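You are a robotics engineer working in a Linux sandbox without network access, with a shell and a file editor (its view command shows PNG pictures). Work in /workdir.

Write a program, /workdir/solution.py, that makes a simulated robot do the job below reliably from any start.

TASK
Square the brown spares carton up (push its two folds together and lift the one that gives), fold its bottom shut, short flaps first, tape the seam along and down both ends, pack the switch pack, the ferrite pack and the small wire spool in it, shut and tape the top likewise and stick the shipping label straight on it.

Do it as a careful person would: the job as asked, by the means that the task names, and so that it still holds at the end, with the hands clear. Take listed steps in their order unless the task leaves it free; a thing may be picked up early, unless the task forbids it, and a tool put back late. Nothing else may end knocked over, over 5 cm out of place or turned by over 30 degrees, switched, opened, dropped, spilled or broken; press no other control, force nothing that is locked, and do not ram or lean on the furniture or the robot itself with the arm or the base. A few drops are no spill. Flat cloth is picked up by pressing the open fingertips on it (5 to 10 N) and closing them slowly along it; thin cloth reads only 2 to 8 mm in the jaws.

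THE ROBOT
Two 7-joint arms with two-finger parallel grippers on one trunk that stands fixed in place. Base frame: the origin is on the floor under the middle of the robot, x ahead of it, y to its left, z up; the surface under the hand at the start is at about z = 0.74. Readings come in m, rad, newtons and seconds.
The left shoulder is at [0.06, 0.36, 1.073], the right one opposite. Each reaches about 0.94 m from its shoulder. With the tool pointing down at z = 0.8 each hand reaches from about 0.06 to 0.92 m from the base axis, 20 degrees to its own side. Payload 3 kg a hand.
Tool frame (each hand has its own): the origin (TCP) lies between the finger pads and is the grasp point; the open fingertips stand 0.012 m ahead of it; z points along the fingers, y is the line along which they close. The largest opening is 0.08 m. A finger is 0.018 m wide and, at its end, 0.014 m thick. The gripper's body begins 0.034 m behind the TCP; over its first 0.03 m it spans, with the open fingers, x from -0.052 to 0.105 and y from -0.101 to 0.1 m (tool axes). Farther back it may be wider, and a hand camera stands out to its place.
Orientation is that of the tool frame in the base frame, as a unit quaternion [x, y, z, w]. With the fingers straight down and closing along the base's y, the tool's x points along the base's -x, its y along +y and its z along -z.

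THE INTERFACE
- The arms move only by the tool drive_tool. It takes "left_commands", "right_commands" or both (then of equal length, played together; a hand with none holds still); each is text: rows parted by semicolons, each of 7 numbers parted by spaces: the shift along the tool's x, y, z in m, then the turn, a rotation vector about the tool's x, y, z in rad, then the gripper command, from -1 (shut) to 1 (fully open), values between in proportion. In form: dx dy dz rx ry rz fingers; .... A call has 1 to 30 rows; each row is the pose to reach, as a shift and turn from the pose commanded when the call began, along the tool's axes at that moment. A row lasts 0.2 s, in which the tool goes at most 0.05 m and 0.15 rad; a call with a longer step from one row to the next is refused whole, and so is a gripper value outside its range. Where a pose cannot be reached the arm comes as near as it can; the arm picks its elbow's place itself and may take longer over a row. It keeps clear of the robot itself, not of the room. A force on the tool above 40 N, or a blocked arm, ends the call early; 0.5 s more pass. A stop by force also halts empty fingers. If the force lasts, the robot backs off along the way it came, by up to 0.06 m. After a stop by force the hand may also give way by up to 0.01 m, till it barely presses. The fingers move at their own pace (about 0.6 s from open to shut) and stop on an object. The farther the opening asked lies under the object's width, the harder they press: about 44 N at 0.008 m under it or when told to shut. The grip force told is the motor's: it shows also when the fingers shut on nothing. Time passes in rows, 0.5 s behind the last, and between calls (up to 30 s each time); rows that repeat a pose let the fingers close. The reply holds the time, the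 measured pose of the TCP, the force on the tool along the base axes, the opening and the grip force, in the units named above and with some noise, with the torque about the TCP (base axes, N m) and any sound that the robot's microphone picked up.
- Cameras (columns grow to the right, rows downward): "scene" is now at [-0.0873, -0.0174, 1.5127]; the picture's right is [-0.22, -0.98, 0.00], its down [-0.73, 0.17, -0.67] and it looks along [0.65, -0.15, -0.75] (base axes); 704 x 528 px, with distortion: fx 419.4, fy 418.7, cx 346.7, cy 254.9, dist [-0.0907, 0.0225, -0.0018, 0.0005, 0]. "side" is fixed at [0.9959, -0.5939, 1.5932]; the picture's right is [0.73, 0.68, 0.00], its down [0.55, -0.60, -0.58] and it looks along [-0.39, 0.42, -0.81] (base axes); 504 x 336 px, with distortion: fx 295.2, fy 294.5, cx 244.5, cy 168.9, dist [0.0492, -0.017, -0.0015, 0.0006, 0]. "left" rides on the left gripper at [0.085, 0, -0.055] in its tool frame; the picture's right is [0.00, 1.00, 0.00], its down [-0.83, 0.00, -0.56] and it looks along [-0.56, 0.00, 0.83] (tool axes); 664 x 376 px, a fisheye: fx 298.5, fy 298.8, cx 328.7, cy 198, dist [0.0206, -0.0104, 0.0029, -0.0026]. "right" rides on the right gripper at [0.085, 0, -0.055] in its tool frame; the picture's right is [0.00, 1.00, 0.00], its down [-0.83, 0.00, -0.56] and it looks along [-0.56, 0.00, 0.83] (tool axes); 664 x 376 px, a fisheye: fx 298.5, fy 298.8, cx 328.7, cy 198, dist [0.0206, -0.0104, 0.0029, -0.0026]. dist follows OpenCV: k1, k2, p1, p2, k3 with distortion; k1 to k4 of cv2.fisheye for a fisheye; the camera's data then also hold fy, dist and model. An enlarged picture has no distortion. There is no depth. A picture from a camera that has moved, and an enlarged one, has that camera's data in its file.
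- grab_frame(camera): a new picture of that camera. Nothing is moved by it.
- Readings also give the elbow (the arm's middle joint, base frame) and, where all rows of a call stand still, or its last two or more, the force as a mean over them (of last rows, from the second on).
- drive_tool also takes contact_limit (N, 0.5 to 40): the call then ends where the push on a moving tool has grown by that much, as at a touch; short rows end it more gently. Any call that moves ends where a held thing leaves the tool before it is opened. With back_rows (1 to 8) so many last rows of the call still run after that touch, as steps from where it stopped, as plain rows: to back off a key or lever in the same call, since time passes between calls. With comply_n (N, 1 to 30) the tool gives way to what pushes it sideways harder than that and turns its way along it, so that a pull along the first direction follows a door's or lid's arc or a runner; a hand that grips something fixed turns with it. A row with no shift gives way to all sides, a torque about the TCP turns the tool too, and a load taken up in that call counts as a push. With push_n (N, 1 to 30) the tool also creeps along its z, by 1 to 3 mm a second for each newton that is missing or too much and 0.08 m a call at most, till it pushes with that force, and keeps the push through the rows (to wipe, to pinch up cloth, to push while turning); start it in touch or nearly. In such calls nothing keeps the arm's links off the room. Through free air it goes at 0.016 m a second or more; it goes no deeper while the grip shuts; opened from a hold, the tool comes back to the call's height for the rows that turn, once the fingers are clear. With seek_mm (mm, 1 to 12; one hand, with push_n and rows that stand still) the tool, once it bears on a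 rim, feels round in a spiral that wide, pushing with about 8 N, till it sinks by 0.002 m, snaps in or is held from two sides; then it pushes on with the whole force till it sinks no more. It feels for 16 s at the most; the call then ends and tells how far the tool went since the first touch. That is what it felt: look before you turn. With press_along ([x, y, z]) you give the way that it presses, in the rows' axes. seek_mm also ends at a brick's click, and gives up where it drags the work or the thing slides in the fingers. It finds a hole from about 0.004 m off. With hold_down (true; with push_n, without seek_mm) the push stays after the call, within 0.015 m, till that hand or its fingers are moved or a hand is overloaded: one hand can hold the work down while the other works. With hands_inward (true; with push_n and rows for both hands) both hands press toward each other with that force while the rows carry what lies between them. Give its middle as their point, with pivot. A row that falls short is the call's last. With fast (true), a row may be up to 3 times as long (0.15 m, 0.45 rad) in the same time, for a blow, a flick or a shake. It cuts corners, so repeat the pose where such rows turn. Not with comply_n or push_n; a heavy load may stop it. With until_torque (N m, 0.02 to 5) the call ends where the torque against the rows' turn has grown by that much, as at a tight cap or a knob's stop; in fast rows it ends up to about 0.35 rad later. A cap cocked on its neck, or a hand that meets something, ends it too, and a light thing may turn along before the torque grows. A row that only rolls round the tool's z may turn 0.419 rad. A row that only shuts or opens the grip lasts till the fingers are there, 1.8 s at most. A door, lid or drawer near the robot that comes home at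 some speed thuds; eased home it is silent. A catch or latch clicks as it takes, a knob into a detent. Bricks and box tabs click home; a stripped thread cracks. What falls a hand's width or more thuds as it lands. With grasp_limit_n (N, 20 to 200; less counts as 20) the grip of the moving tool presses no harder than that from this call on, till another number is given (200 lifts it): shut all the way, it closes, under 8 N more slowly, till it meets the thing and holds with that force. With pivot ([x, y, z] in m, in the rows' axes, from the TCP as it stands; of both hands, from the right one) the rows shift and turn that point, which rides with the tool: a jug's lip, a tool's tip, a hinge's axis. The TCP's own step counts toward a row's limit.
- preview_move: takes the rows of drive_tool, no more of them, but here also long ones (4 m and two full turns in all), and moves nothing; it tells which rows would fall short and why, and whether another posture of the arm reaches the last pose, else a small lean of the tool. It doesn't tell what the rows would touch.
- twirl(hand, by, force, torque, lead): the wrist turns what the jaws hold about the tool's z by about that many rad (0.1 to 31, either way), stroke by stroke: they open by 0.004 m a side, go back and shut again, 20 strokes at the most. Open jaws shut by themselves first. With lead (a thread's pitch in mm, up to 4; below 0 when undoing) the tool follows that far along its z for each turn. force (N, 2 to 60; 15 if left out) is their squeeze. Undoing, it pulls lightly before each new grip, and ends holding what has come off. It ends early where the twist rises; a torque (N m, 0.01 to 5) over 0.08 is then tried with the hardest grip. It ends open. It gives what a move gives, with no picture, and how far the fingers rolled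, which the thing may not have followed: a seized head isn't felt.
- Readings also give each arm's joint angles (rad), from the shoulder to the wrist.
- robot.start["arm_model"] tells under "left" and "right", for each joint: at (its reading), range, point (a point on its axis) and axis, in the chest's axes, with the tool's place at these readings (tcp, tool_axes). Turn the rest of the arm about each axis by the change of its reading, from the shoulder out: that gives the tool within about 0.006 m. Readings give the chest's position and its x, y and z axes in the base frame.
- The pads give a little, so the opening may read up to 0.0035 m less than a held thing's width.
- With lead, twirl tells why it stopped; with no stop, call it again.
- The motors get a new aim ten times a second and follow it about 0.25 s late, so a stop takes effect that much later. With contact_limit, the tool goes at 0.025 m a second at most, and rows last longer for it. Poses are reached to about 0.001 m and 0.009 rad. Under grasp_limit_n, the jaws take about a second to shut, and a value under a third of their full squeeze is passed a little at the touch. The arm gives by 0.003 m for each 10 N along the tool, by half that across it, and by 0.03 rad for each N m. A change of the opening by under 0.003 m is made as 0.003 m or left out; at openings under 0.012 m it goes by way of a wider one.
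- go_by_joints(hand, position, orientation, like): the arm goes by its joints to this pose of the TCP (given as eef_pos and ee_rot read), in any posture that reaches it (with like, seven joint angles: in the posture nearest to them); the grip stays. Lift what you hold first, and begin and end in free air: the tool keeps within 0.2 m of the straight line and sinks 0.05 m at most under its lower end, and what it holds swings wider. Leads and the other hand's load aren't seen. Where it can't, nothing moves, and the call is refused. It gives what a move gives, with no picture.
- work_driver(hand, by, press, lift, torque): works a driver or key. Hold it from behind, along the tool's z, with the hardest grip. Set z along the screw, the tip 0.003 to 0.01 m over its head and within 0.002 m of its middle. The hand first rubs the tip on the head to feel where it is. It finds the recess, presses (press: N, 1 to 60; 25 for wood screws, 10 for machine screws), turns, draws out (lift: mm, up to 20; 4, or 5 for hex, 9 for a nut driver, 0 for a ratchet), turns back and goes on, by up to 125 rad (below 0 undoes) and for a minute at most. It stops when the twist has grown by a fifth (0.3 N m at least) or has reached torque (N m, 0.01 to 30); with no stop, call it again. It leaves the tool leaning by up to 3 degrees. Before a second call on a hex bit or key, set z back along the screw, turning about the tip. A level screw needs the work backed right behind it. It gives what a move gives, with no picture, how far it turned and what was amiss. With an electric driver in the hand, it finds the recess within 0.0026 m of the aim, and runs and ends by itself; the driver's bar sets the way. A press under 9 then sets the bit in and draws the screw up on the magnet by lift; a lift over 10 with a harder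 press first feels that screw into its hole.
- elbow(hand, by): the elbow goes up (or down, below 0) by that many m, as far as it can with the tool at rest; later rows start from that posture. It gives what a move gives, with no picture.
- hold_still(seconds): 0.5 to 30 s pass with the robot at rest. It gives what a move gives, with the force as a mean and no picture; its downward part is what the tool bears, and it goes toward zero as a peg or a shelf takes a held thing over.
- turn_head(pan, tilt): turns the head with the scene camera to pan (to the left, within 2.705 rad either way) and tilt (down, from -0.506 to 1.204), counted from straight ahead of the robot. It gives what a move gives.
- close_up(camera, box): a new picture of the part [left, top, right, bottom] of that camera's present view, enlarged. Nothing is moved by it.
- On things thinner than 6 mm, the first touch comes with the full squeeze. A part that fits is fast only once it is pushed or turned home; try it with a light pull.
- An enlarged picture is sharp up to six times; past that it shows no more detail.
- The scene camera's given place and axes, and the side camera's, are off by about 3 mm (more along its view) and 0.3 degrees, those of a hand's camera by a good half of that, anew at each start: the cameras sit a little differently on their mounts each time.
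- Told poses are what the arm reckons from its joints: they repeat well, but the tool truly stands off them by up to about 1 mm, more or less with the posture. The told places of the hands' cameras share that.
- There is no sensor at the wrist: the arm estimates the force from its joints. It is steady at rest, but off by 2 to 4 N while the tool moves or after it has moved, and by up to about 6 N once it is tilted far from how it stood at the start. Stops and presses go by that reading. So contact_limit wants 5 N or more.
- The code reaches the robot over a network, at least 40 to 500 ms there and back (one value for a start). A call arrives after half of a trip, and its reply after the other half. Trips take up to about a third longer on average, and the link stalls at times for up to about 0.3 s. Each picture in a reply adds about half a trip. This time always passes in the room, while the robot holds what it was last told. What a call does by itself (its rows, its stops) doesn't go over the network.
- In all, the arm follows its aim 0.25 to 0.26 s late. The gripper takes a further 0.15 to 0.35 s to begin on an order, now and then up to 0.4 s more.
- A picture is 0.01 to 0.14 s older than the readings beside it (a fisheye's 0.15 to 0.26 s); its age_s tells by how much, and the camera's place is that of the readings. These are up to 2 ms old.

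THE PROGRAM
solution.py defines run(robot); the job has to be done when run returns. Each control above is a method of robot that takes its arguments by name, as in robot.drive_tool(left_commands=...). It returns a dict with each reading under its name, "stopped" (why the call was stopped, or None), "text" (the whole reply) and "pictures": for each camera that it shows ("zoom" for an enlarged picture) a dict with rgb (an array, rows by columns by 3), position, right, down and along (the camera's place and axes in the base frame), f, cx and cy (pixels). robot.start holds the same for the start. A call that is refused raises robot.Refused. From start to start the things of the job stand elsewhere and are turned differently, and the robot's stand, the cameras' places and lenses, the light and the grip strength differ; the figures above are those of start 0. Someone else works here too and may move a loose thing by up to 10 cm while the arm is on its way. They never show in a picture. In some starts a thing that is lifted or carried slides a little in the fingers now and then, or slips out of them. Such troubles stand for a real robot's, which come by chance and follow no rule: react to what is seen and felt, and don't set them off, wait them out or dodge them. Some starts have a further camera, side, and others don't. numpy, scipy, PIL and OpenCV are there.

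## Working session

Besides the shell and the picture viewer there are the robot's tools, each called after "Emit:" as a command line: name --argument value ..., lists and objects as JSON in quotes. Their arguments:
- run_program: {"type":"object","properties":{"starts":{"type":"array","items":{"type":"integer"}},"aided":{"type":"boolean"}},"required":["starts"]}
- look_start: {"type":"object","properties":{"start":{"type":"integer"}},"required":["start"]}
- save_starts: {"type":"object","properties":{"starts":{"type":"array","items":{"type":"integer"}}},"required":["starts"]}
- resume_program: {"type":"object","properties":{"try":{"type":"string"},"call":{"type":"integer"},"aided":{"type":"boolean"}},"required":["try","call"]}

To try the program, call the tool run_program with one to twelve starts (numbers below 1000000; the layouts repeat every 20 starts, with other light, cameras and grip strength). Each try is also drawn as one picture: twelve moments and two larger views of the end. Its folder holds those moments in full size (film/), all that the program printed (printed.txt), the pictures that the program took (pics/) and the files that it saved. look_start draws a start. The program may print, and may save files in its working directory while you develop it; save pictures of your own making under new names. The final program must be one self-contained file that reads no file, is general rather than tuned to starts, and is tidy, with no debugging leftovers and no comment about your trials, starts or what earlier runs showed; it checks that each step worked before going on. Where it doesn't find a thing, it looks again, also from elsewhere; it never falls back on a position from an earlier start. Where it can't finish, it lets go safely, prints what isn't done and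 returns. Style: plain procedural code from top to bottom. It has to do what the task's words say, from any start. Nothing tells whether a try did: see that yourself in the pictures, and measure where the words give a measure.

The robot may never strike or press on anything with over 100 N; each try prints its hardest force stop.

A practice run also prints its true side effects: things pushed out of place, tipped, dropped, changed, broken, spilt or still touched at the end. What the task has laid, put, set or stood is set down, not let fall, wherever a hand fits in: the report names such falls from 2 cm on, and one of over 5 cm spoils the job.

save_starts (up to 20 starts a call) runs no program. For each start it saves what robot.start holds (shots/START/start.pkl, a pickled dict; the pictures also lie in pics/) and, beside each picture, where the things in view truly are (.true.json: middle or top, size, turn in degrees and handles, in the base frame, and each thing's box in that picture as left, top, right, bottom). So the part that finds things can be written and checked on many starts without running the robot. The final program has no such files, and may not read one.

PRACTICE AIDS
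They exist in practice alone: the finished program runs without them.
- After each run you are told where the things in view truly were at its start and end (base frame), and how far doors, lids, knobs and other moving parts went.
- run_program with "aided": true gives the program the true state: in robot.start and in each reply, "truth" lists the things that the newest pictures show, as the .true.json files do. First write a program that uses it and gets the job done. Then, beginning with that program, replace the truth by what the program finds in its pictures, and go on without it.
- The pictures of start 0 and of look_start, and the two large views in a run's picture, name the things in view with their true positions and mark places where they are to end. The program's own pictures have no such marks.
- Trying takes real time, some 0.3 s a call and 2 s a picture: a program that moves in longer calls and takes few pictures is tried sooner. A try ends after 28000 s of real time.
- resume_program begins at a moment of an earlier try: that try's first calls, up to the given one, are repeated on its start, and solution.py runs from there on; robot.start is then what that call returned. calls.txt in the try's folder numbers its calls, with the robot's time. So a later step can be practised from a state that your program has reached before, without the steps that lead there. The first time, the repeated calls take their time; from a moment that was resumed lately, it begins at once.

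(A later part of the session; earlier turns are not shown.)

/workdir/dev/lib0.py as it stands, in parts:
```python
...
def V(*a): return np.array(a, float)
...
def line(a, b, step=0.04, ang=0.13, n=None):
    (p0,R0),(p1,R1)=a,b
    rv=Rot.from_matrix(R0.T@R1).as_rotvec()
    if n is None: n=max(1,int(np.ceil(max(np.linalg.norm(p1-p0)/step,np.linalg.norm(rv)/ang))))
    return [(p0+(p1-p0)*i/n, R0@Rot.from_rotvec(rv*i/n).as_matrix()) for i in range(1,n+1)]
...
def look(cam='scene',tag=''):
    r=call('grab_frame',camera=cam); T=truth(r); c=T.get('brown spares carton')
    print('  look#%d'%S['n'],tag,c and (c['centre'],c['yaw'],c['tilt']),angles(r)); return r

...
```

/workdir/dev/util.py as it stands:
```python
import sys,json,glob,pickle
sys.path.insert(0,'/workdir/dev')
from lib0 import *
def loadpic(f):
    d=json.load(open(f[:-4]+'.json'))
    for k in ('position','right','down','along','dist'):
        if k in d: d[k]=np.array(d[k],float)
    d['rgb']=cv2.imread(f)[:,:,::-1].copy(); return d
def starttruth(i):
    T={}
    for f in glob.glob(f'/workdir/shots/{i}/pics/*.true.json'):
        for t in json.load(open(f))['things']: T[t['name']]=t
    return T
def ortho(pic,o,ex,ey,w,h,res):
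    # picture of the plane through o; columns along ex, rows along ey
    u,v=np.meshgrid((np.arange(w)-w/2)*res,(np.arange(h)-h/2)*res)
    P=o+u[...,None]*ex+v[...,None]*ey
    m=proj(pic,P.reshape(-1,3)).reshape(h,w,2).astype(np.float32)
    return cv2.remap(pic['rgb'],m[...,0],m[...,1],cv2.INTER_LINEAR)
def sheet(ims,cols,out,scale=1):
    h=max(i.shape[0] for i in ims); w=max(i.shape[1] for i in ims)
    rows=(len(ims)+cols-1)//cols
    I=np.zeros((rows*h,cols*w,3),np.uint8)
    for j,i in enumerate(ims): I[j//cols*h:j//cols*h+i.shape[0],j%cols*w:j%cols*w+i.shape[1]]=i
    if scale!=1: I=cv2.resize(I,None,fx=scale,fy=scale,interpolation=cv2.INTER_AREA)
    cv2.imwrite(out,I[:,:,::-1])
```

View /workdir/pics/a.png

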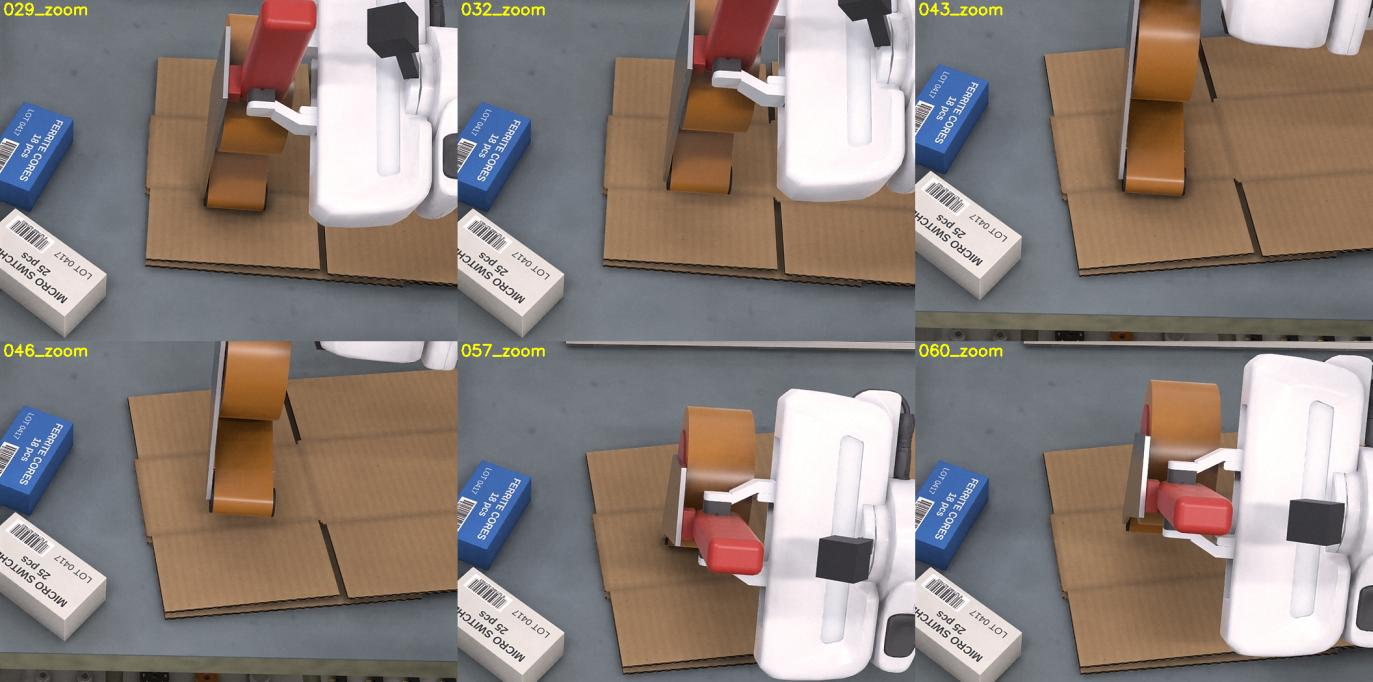

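```bash
cd /workdir
cd dev; python3 - <<'EOF'
from util import *
ims=[]
for i in range(20):
    T=starttruth(i); c=T['brown spares carton']
    pic=loadpic(f'/workdir/shots/{i}/pics/000_scene.png')
    im=ortho(pic,V(0.62,-0.15,0.74),-Y,-X,440,280,0.003)
    for x in np.arange(0.3,1.01,0.1):
        r=int(140-(x-0.62)/0.003); cv2.line(im,(0,r),(440,r),(0,255,0),1); cv2.putText(im,'%.1f'%x,(415,r-2),0,0.35,(255,255,0),1)
    for y in np.arange(-0.8,0.51,0.2):
        r=int(220-(y+0.15)/0.003); cv2.line(im,(r,0),(r,280),(0,200,0),1); cv2.putText(im,'%.1f'%y,(r+2,275),0,0.35,(255,255,0),1)
    cv2.putText(im,str(i),(5,22),0,0.8,(255,255,0),2); ims.append(im)
sheet(ims,4,'/workdir/pics/a.png')
EOF
```

```text
(no output)
```

View /workdir/pics/a.png

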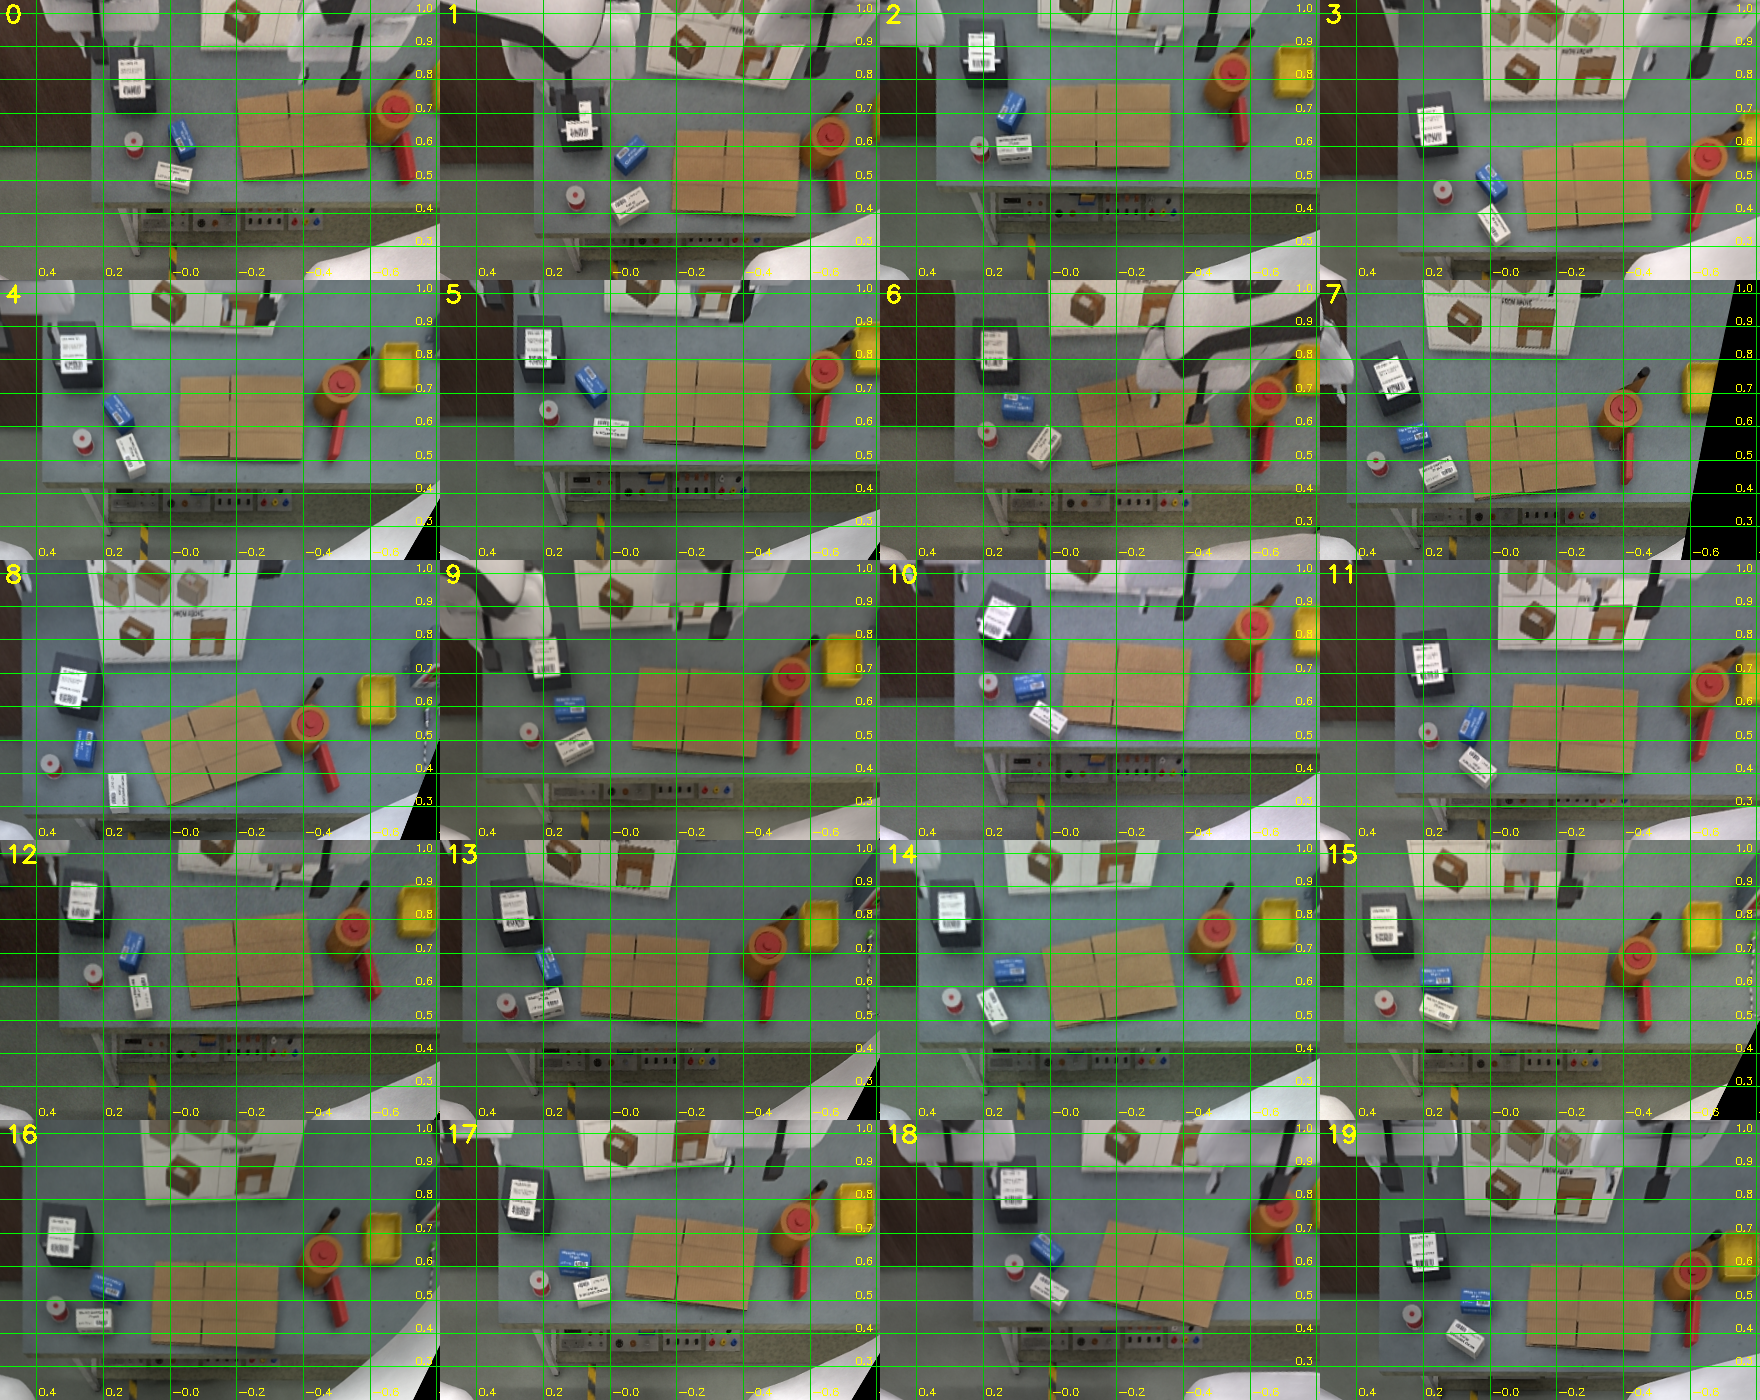

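```bash
cd /workdir; ls; ls dev runs; cat dev/lib0.py; cat mk.sh last.sh
```

```text
dev
last.sh
mk.sh
pics
runs
shots
solution.py
start0
dev:
e1.py
e2.py
e3.py
e4.py
kin.py
lib0.py
sheet.py
study1.py
util.py

runs:
002_start0
003_start0
004_start9
005_start11
006_start11
007_start11
008_start11
009_start11
010_start11
011_start11
import numpy as np, cv2, time, os, pickle
from scipy.spatial.transform import Rotation as Rot, Slerp
np.set_printoptions(precision=4, suppress=True, linewidth=160)
S = {}
DOWN = np.array([[-1.,0,0],[0,1,0],[0,0,-1]])
def V(*a): return np.array(a, float)
def unit(v): v=np.asarray(v,float); return v/np.linalg.norm(v)
def rot(axis, deg): return Rot.from_rotvec(unit(axis)*np.radians(deg)).as_matrix()
X,Y,Z = np.eye(3)
def begin(robot):
    S['robot']=robot; S['r']=robot.start; S['cmd']={}; S['grip']={}
    for h in ('left','right'):
        S['cmd'][h]=pose(h)
        w=robot.start[h+'_width']
        S['grip'][h]= -1 if robot.start[h+'_grip_force']>10 else w/0.04-1
    S['n']=0
    if RESUME:
        st=pickle.load(open('/workdir/runs/%s/states.pkl'%RESUME[0],'rb'))
        S['log']={k:v for k,v in st.items() if k<=RESUME[1]}
        S['cmd'],S['grip'],g=pickle.loads(st[RESUME[1]]); G.update(g); S['n']=RESUME[1]
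G={}; RESUME=None
def keep():
    S.setdefault('log',{})[S['n']]=pickle.dumps((S['cmd'],S['grip'],G))
    pickle.dump(S['log'],open('states.pkl','wb'))
def pose(h):
    r=S['r']; return np.array(r[h+'_eef_pos']), Rot.from_quat(r[h+'_ee_rot']).as_matrix()
def force(h): return np.array(S['r'][h+'_ft_force'])
def call(name, **k):
    r=getattr(S['robot'],name)(**k)
    if 'left_eef_pos' in r: S['r']=r
    S['n']+=1; keep()
    return r
def line(a, b, step=0.04, ang=0.13, n=None):
    (p0,R0),(p1,R1)=a,b
    rv=Rot.from_matrix(R0.T@R1).as_rotvec()
    if n is None: n=max(1,int(np.ceil(max(np.linalg.norm(p1-p0)/step,np.linalg.norm(rv)/ang))))
    return [(p0+(p1-p0)*i/n, R0@Rot.from_rotvec(rv*i/n).as_matrix()) for i in range(1,n+1)]
def play(paths, grips=None, **k):
    grips=grips or {}
    n=max(len(p) for p in paths.values())
    for i in range(0,n,30):
        args={}; start=dict(S['cmd'])
        for h,p in paths.items():
            p=p+[p[-1]]*(n-len(p))
            p0,R0=S['cmd'][h]
            g=grips.get(h,S['grip'][h]); S['grip'][h]=g
            args[h+'_commands']=';'.join(' '.join('%.5f'%v for v in [*(R0.T@(q-p0)),*Rot.from_matrix(R0.T@R).as_rotvec(),g]) for q,R in p[i:i+30])
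            S['cmd'][h]=p[i:i+30][-1]
        r=call('drive_tool',**args,**k)
        extra=[l for l in r['text'].split('\n') if not l.startswith(('clock','left_','right_','chest','head','stops so far','left joints','right joints'))]
        if extra: print('   >>',[e[:50] if 'as much as was asked' in e else e[:260] for e in extra])
        if r['stopped']:
            for h in paths:
                p=[start[h]]+paths[h][i:i+30]; q=pose(h)[0]; best=None
                for a,b in zip(p,p[1:]):
                    for c in line(a,b,n=40):
                        e=np.linalg.norm(c[0]-q)+0.05*Rot.from_matrix(c[1].T@pose(h)[1]).magnitude()
                        if best is None or e<best[0]: best=(e,c)
                S['cmd'][h]=best[1] if best and best[0]<0.004 else pose(h)
            keep()
            return r
    return r
def move(h,p,R=None,grip=None,step=0.04,**k):
    R=S['cmd'][h][1] if R is None else R
    return play({h:line(S['cmd'][h],(np.array(p,float),R),step)},{} if grip is None else {h:grip},**k)
def save(name,pic):
    cv2.imwrite(name+'.png',pic['rgb'][:,:,::-1])
def truth(r=None):
    r=r or S['r']
    return {t['name']:t for t in r.get('truth',[])}
def proj(pic,P):
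    P=np.atleast_2d(P)-pic['position']
    c=np.stack([P@pic['right'],P@pic['down'],P@pic['along']],-1)
    fx=pic['f']; fy=pic.get('fy',fx); d=pic.get('dist')
    if pic.get('model')=='fisheye':
        r=np.hypot(c[...,0],c[...,1])+1e-12; t=np.arctan2(r,c[...,2])
        td=t*(1+d[0]*t**2+d[1]*t**4+d[2]*t**6+d[3]*t**8)
        x,y=c[...,0]/r*td,c[...,1]/r*td
    else:
        x,y=c[...,0]/c[...,2],c[...,1]/c[...,2]
        if d is not None:
            r2=x*x+y*y; k=1+d[0]*r2+d[1]*r2**2+d[4]*r2**3
            x,y=x*k+2*d[2]*x*y+d[3]*(r2+2*x*x), y*k+d[2]*(r2+2*y*y)+2*d[3]*x*y
    return np.stack([pic['cx']+fx*x,pic['cy']+fy*y],-1)
def campose(eye,target,up=Z):
    # tool pose which puts the hand camera at eye looking at target
    a=unit(np.array(target)-eye); r=unit(np.cross(up,a)); d=np.cross(a,r)
    C=np.stack([r,d,a],1); Ct=np.array([[0,1,0],[-0.8267,0,-0.5627],[-0.5627,0,0.8267]]).T
    R=C@Ct.T
    return np.array(eye)-R@V(0.085,0,-0.055),R
def zoom(cam,P,half):
    pic=call('grab_frame',camera=cam)['pictures'][cam]
    u,v=proj(pic,P)[0]
    H,W=pic['rgb'].shape[:2]
    return call('close_up',camera=cam,box=[int(max(0,u-half)),int(max(0,v-half)),int(min(W,u+half)),int(min(H,v+half))])['pictures']['zoom']

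def tool(zdir, ydir):
    z=unit(zdir); y=unit(np.array(ydir)-z*np.dot(ydir,z)); return np.stack([np.cross(y,z),y,z],1)
def both(pl,Rl,pr,Rr,gl=None,gr=None,step=0.04,**k):
    a=line(S['cmd']['left'],(np.array(pl,float),Rl),step); b=line(S['cmd']['right'],(np.array(pr,float),Rr),step)
    n=max(len(a),len(b))
    g={}
    if gl is not None: g['left']=gl
    if gr is not None: g['right']=gr
    return play({'left':line(S['cmd']['left'],a[-1],n=n),'right':line(S['cmd']['right'],b[-1],n=n)},g,**k)
def show(tag=''):
    r=S['r']
    print('#%d'%S['n'],tag,'t=%.1f'%r['clock'],'L',r['left_eef_pos'],r['left_ft_force'],r['left_width'],'R',r['right_eef_pos'],r['right_ft_force'],r['right_width'])
def angles(r=None):
    T=truth(r)
    return ' '.join('%s=%.0f'%(''.join(w[0] for w in n[20:].replace(' flap','').split()),t['now']) for n,t in sorted(T.items()) if 'now' in t and 'carton' in n)
def look(cam='scene',tag=''):
    r=call('grab_frame',camera=cam); T=truth(r); c=T.get('brown spares carton')
    print('  look#%d'%S['n'],tag,c and (c['centre'],c['yaw'],c['tilt']),angles(r)); return r

def mix(a,b,s):
    return a[0]+(b[0]-a[0])*s, a[1]@Rot.from_rotvec(Rot.from_matrix(a[1].T@b[1]).as_rotvec()*s).as_matrix()
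def rows_needed(a,b,step):
    return max(np.linalg.norm(b[0]-a[0])/step, Rot.from_matrix(a[1].T@b[1]).magnitude()/0.14*max(1,0.02/step)**0.5,1e-6)
def go(goals,grips=None,step=0.045,**k):
    # goals: hand -> pose or list of poses; eased in and out
    goals={h:[S['cmd'][h]]+[(np.array(p,float),S['cmd'][h][1] if R is None else R) for p,R in (g if isinstance(g,list) else [g])] for h,g in goals.items()}
    m=max(len(g) for g in goals.values())
    goals={h:g+[g[-1]]*(m-len(g)) for h,g in goals.items()}
    seg=np.array([max(rows_needed(g[i],g[i+1],step) for g in goals.values()) for i in range(m-1)])
    cum=np.r_[0,np.cumsum(seg)]; tot=cum[-1]
    w=[0.5,0.5,0.2]; 
    while sum(w)<tot: w.insert(1,1.0)
    s=np.cumsum(w)/sum(w)*tot
    paths={}
    for h,g in goals.items():
        idx=np.clip(np.searchsorted(cum,s)-1,0,m-2)
        paths[h]=[mix(g[i],g[i+1],(x-cum[i])/seg[i]) for i,x in zip(idx,s)]
    return play(paths,grips,**k)
def mv(h,p,R=None,grip=None,**k): return go({h:(p,R)},None if grip is None else {h:grip},**k)
def grip(h,g,**k): return play({h:[S['cmd'][h]]*2},{h:g},**k)
def gunR(t,beta):
    b=np.radians(beta); xg=-(np.cos(b)*Z+np.sin(b)*t); yg=-(np.cos(b)*t-np.sin(b)*Z)
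    return np.stack([xg,yg,np.cross(xg,yg)],1)
def joints(h): print('   q',h,S['r'][h+'_joint angles'],'torque',S['r'][h+'_wrist_torque'],'gripF',S['r'][h+'_grip_force'])
def tr(name,cam='scene'):
    t=truth(call('grab_frame',camera=cam)).get(name); print('   ',t); return t
#!/bin/bash
# mk.sh exp.py [try call]
cd /workdir; cat dev/lib0.py dev/$1 > solution.py
if [ -n "$2" ]; then echo "RESUME=('$2',$3)" >> solution.py; fi
python3 -c "import ast;ast.parse(open('solution.py').read())"
#!/bin/bash
ls -d /workdir/runs/* | tail -1
```

View /workdir/start0/pics/000_scene.png

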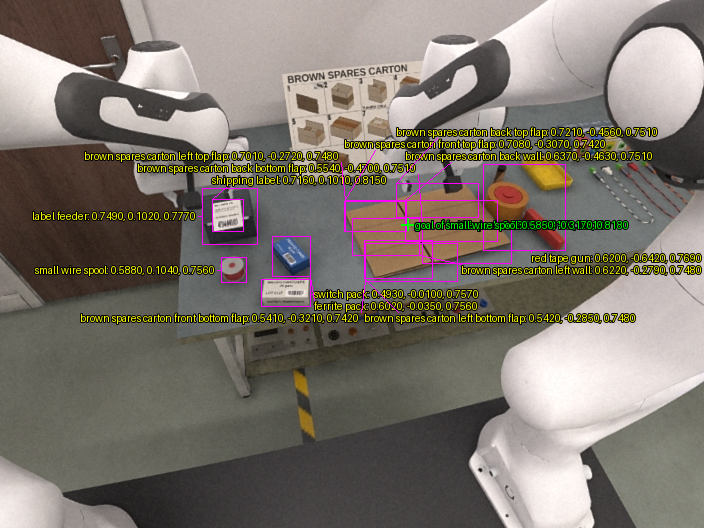

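```bash
cd /workdir; cat dev/e3.py; echo ------; cat dev/e4.py; echo -----; cat dev/kin.py; echo ----; cat dev/util.py; cat dev/sheet.py; python3 - <<'E'
import json
T=json.load(open('shots/11/pics/000_scene.true.json')) if __import__('os').path.exists('shots/11/pics/000_scene.true.json') else None
import glob;print(glob.glob('shots/11/*')+glob.glob('shots/11/pics/*'))
E
```

```text
def run(robot):
    begin(robot)
    T=truth(robot.start); c=T['brown spares carton']
    B=rot(Z,c['yaw']+90); o=V(*c['centre'][:2],0.74); G.update(B=B,o=o)
    W=lambda *p:o+B@V(*p)
    mv('right',W(-0.05,-0.42,0.2),DOWN)
    g=tr('red tape gun','right'); Rg=rot(Z,g['yaw']); cg=V(*g['centre'])
    Rt=tool(-Z,Y); pt=V(-0.042,-0.017,0)
    G.update(Rt=Rt,pt=pt,g=g)
    mv('right',cg+Rg@pt+0.08*Z,Rg@Rt,0.3)
    mv('right',cg+Rg@pt,step=0.02); show()
    call('hold_still',seconds=1); show(); joints('right')
    grip('right',-1); show(); joints('right')
    mv('right',cg+Rg@pt+0.05*Z,step=0.01); 
    call('hold_still',seconds=1); show(); joints('right')
    tr('red tape gun','right')
    mv('right',cg+Rg@pt+0.25*Z,step=0.03)
    tr('red tape gun','right')
    roller=V(0.1425,-0.051,-0.001)
    def gp(P,t,beta):
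        R=gunR(t,beta); return P+R@(pt-roller),R@Rt
    t=-B@X
    P=W(0.08,-0.15,0.10)
    mv('right',*gp(P,t,20)); show(); joints('right')
    call('hold_still',seconds=1); show(); joints('right')
    tr('red tape gun','right')
    mv('left',W(0,0.08,0.08),B@tool([0,-0.6,-0.8],[1,0,0]),-1)
    mv('left',W(0,0.08,0.03),step=0.02); mv('left',W(0,0.08,0.0),contact_limit=12); show(); joints('left')
    zoom('left',P,90)
    zoom('scene',P,90)
------
def run(robot):
    begin(robot)
    B,o,Rt,pt=G['B'],G['o'],G['Rt'],G['pt']
    W=lambda *p:o+B@V(*p)
    roller=V(0.1425,-0.051,-0.001)
    def gp(P,t,beta):
        R=gunR(t,beta); return P+R@(pt-roller),R@Rt
    mv('left',V(0.45,0.3,1.05),DOWN,-1)
    for P0,t,beta,ln in [(W(0.01,0.035,0),-B@X,20,0.07),(W(-0.03,0.035,0),-B@X,-20,0.05),(W(0.03,0.035,0),-B@X,45,0.07)]:
        mv('right',*gp(P0+0.06*Z,t,beta),step=0.04)
        mv('right',*gp(P0+0.03*Z,t,beta),step=0.03)
        mv('right',*gp(P0,t,beta),contact_limit=7); show(beta)
        p,R=S['cmd']['right']; P=p-gunR(t,beta)@(pt-roller); print(B.T@(P-o))
        P=P-0.005*Z
        mv('right',*gp(P,t,beta),step=0.004); show()
        call('hold_still',seconds=2)
        mv('right',*gp(P+t*ln,t,beta),step=0.005); show(); joints('right')
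        zoom('scene',P+t*0.03,50)
        mv('right',*gp(P+t*ln+0.035*Z,t,beta),step=0.01); show()
        zoom('scene',P+t*0.03,50); look()
-----
from util import *
AM=pickle.load(open('/workdir/shots/0/start.pkl','rb'))['arm_model']
def fk(h,q):
    m=AM[h]; R=np.eye(3); t=V(0,0,1.073); pts=[]; ax=[]
    for p,a,q0,qi in zip(m['point'],m['axis'],m['at'],q):
        p=np.array(p); a=unit(a); pts.append(R@p+t); ax.append(R@a)
        Ri=cv2.Rodrigues(a*(qi-q0))[0]
        t=t+R@(p-Ri@p); R=R@Ri
    return R@np.array(m['tcp'])+t, R@np.array(m['tool_axes']).T, np.array(pts), np.array(ax)
def ik(h,p,R,q,iters=80,null=0.05):
    rg=np.array(AM[h]['range']); q=np.array(q,float); mid=rg.mean(1); half=(rg[:,1]-rg[:,0])/2
    for i in range(iters):
        P,Q,pts,ax=fk(h,q)
        e=np.r_[p-P,0.3*cv2.Rodrigues(R@Q.T)[0].ravel()]
        J=np.r_[np.cross(ax,P-pts).T,0.3*ax.T]
        Ji=J.T@np.linalg.inv(J@J.T+1e-4*np.eye(6))
        u=(q-mid)/half
        dq=Ji@e+(np.eye(7)-Ji@J)@(-null*4*u**5 if i<iters-8 else 0*u)
        dq*=min(1,0.25/max(1e-9,abs(dq).max()))
        q=np.clip(q+dq,rg[:,0],rg[:,1])
    return q,np.linalg.norm(e),np.minimum(q-rg[:,0],rg[:,1]-q)
----
import sys,json,glob,pickle
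sys.path.insert(0,'/workdir/dev')
from lib0 import *
def loadpic(f):
    d=json.load(open(f[:-4]+'.json'))
    for k in ('position','right','down','along','dist'):
        if k in d: d[k]=np.array(d[k],float)
    d['rgb']=cv2.imread(f)[:,:,::-1].copy(); return d
def starttruth(i):
    T={}
    for f in glob.glob(f'/workdir/shots/{i}/pics/*.true.json'):
        for t in json.load(open(f))['things']: T[t['name']]=t
    return T
def ortho(pic,o,ex,ey,w,h,res):
    # picture of the plane through o; columns along ex, rows along ey
    u,v=np.meshgrid((np.arange(w)-w/2)*res,(np.arange(h)-h/2)*res)
    P=o+u[...,None]*ex+v[...,None]*ey
    m=proj(pic,P.reshape(-1,3)).reshape(h,w,2).astype(np.float32)
    return cv2.remap(pic['rgb'],m[...,0],m[...,1],cv2.INTER_LINEAR)
def sheet(ims,cols,out,scale=1):
    h=max(i.shape[0] for i in ims); w=max(i.shape[1] for i in ims)
    rows=(len(ims)+cols-1)//cols
    I=np.zeros((rows*h,cols*w,3),np.uint8)
    for j,i in enumerate(ims): I[j//cols*h:j//cols*h+i.shape[0],j%cols*w:j%cols*w+i.shape[1]]=i
    if scale!=1: I=cv2.resize(I,None,fx=scale,fy=scale,interpolation=cv2.INTER_AREA)
    cv2.imwrite(out,I[:,:,::-1])
from util import *
# usage: sheet.py glob cols scale
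fs=[]
for g in sys.argv[3:]: fs+=sorted(glob.glob(g))
ims=[]
for f in fs:
    i=cv2.imread(f)[:,:,::-1].copy(); cv2.putText(i,os.path.basename(f)[:-4],(5,22),0,0.8,(255,255,0),2); ims.append(i)
sheet(ims,int(sys.argv[1]),'/workdir/pics/a.png',float(sys.argv[2]))
['shots/11/start.pkl', 'shots/11/pics', 'shots/11/pics/000_scene.png', 'shots/11/pics/000_left.json', 'shots/11/pics/000_left.png', 'shots/11/pics/000_side.true.json', 'shots/11/pics/000_scene.json', 'shots/11/pics/000_scene.true.json', 'shots/11/pics/000_right.true.json', 'shots/11/pics/000_right.png', 'shots/11/pics/000_left.true.json', 'shots/11/pics/000_side.json', 'shots/11/pics/000_right.json', 'shots/11/pics/000_side.png']
```

```bash
cd /workdir; cat dev/e2.py; ls pics; cat runs/007_start11/printed.txt | head -60
```

```text
def run(robot):
    t0=time.time()
    begin(robot)
    T=truth(robot.start); c=T['brown spares carton']
    yaw=c['yaw']+90; B=rot(Z,yaw); o=V(*c['centre'][:2],0.74)
    G.update(B=B,o=o)
    W=lambda *p:o+B@V(*p)
    RL=B@tool([0,0,-1],[1,0,0]); RR=B@tool([0,0,-1],[-1,0,0])
    both(W(0,0.128,0.12),RL,W(0,-0.28,0.12),RR,-1,-1)
    zl=zr=0.0128
    both(W(0,0.128,zl),RL,W(0,-0.28,zr),RR); show()
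    both(W(0,0.113,zl),RL,W(0,-0.259,zr),RR,step=0.003); show(); look()
    L=0.15
    arc=lambda th: W(0,-0.259+L*(1-np.cos(np.radians(th))),zr+L*np.sin(np.radians(th)))
    for ths in [range(1,9),range(9,17),range(17,31)]:
        play({'right':[(arc(t),RR) for t in ths]}); show(ths); look()
    # relax
    move('left',W(0,0.119,zl)); show(); look()
    RL2=B@tool([0,-0.7,-0.7],[1,0,0])
    play({'right':[(arc(t),RR) for t in range(32,41,2)]}); show(); look()
    call('hold_still',seconds=1); show()
    move('right',arc(40)+B@V(0,-0.003,0)); show(); look()
    move('right',arc(40)+B@V(0,-0.04,0)); show(); look()
    call('hold_still',seconds=5); show(); look()
    print(time.time()-t0)
a.png
ov0.png
ov1.png
   >> ['stops so far: 1, the hardest at 40 N', 'stopped in row 3 (left hand): the force on the tool passed its limit at 40 N (the readings are from after the stop); the commanded pose is now the measured one']
#2  t=5.2 L [0.5366, -0.0375, 0.7522] [1.6, -0.9, 0.4] 0.0059 R [0.5079, -0.4453, 0.7529] [0.6, 0.8, -0.2] 0.0
   >> ['stops so far: 1, the hardest at 40 N']
#3  t=7.8 L [0.5375, -0.0452, 0.7521] [1.6, 16.7, 3.8] 0.0 R [0.5088, -0.4311, 0.7534] [0.6, -17.2, -1.4] 0.0
  look#4  ([0.529, -0.163, 0.742], -94.0, 0) bb=0 bt=0 bw=178 fb=0 lb=0 lt=0 lw=2 rb=-0 rt=-0 rw=2
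   >> ['stops so far: 1, the hardest at 40 N']
#5 range(1, 9) t=11.0 L [0.5376, -0.0446, 0.752] [1.6, 18.0, 4.0] 0.0 R [0.5088, -0.4299, 0.7744] [-0.8, -19.8, -1.7] 0.0
  look#6  ([0.529, -0.163, 0.746], -94.0, 2) bb=0 bw=177 fb=0 ft=0 lb=0 lt=0 lw=3 rb=-0 rt=-0 rw=3
   >> ['stops so far: 1, the hardest at 40 N']
#7 range(9, 17) t=14.2 L [0.5377, -0.0443, 0.752] [1.9, 18.4, 3.7] 0.0 R [0.5098, -0.4252, 0.7958] [-1.1, -19.5, 2.0] 0.0
  look#8  ([0.529, -0.163, 0.742], -94.0, 0) bb=-0 bw=164 fb=0 ft=0 lb=-0 lt=-0 lw=16 rb=-0 rt=-0 rw=16
   >> ['stops so far: 1, the hardest at 40 N']
#9 range(17, 31) t=18.7 L [0.5375, -0.0442, 0.752] [1.7, 18.6, 3.6] 0.0 R [0.5116, -0.4106, 0.8313] [-0.7, -18.7, 6.3] 0.0
  look#10  ([0.529, -0.163, 0.742], -94.0, 0) bb=-0 bt=-0 bw=150 ft=0 lb=-0 lt=-0 lw=30 rb=-0 rt=-0 rw=30
   >> ['stops so far: 1, the hardest at 40 N']
#11  t=20.4 L [0.5375, -0.0421, 0.7521] [2.1, 10.4, 2.7] 0.0 R [0.5118, -0.4091, 0.8305] [0.0, -15.7, 5.5] 0.0
  look#12  ([0.529, -0.161, 0.742], -94.0, 0) bb=-0 bt=-0 bw=150 ft=0 lb=-0 lt=-0 lw=30 rb=-0 rt=-0 rw=30
   >> ['stops so far: 1, the hardest at 40 N']
#13  t=23.0 L [0.5376, -0.0416, 0.7521] [2.2, 10.8, 3.1] 0.0 R [0.513, -0.3931, 0.8529] [0.0, -12.3, 5.4] 0.0
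  look#14  ([0.529, -0.161, 0.742], -94.0, 0) bb=-0 bt=-0 bw=139 ft=0 lb=-0 lt=-0 lw=41 rb=-0 rt=-0 rw=41
#15  t=25.6 L [0.5376, -0.0416, 0.7521] [2.1, 10.9, 3.2] 0.0 R [0.5131, -0.3931, 0.853] [0.2, -12.3, 5.6] 0.0
   >> ['stops so far: 1, the hardest at 40 N']
#16  t=26.7 L [0.5376, -0.0418, 0.7521] [1.9, 10.7, 3.5] 0.0 R [0.5129, -0.3942, 0.8521] [1.2, -7.3, 2.2] 0.0
  look#17  ([0.529, -0.161, 0.742], -94.0, 0) bb=-0 bt=-0 bw=140 ft=0 lb=-0 lt=-0 lw=40 rb=-0 rt=-0 rw=40
   >> ['stops so far: 1, the hardest at 40 N']
#18  t=28.5 L [0.5363, -0.0465, 0.7524] [0.7, 1.4, 0.7] 0.0 R [0.5098, -0.4294, 0.8496] [0.2, 0.5, 0.5] 0.0
  look#19  ([0.528, -0.166, 0.742], -94.0, 0) bt=-0 bw=169 fb=0 ft=0 lb=-0 lt=-0 lw=11 rb=-0 rt=-0 rw=11
#20  t=35.0 L [0.5363, -0.0464, 0.7523] [0.3, 1.1, 1.3] 0.0 R [0.5096, -0.4295, 0.8496] [0.6, 1.1, 0.2] 0.0
  look#21  ([0.528, -0.166, 0.742], -94.0, 0) bt=-0 bw=169 fb=0 ft=0 lb=-0 lt=-0 lw=11 rb=-0 rt=-0 rw=11
50.56367588043213
```

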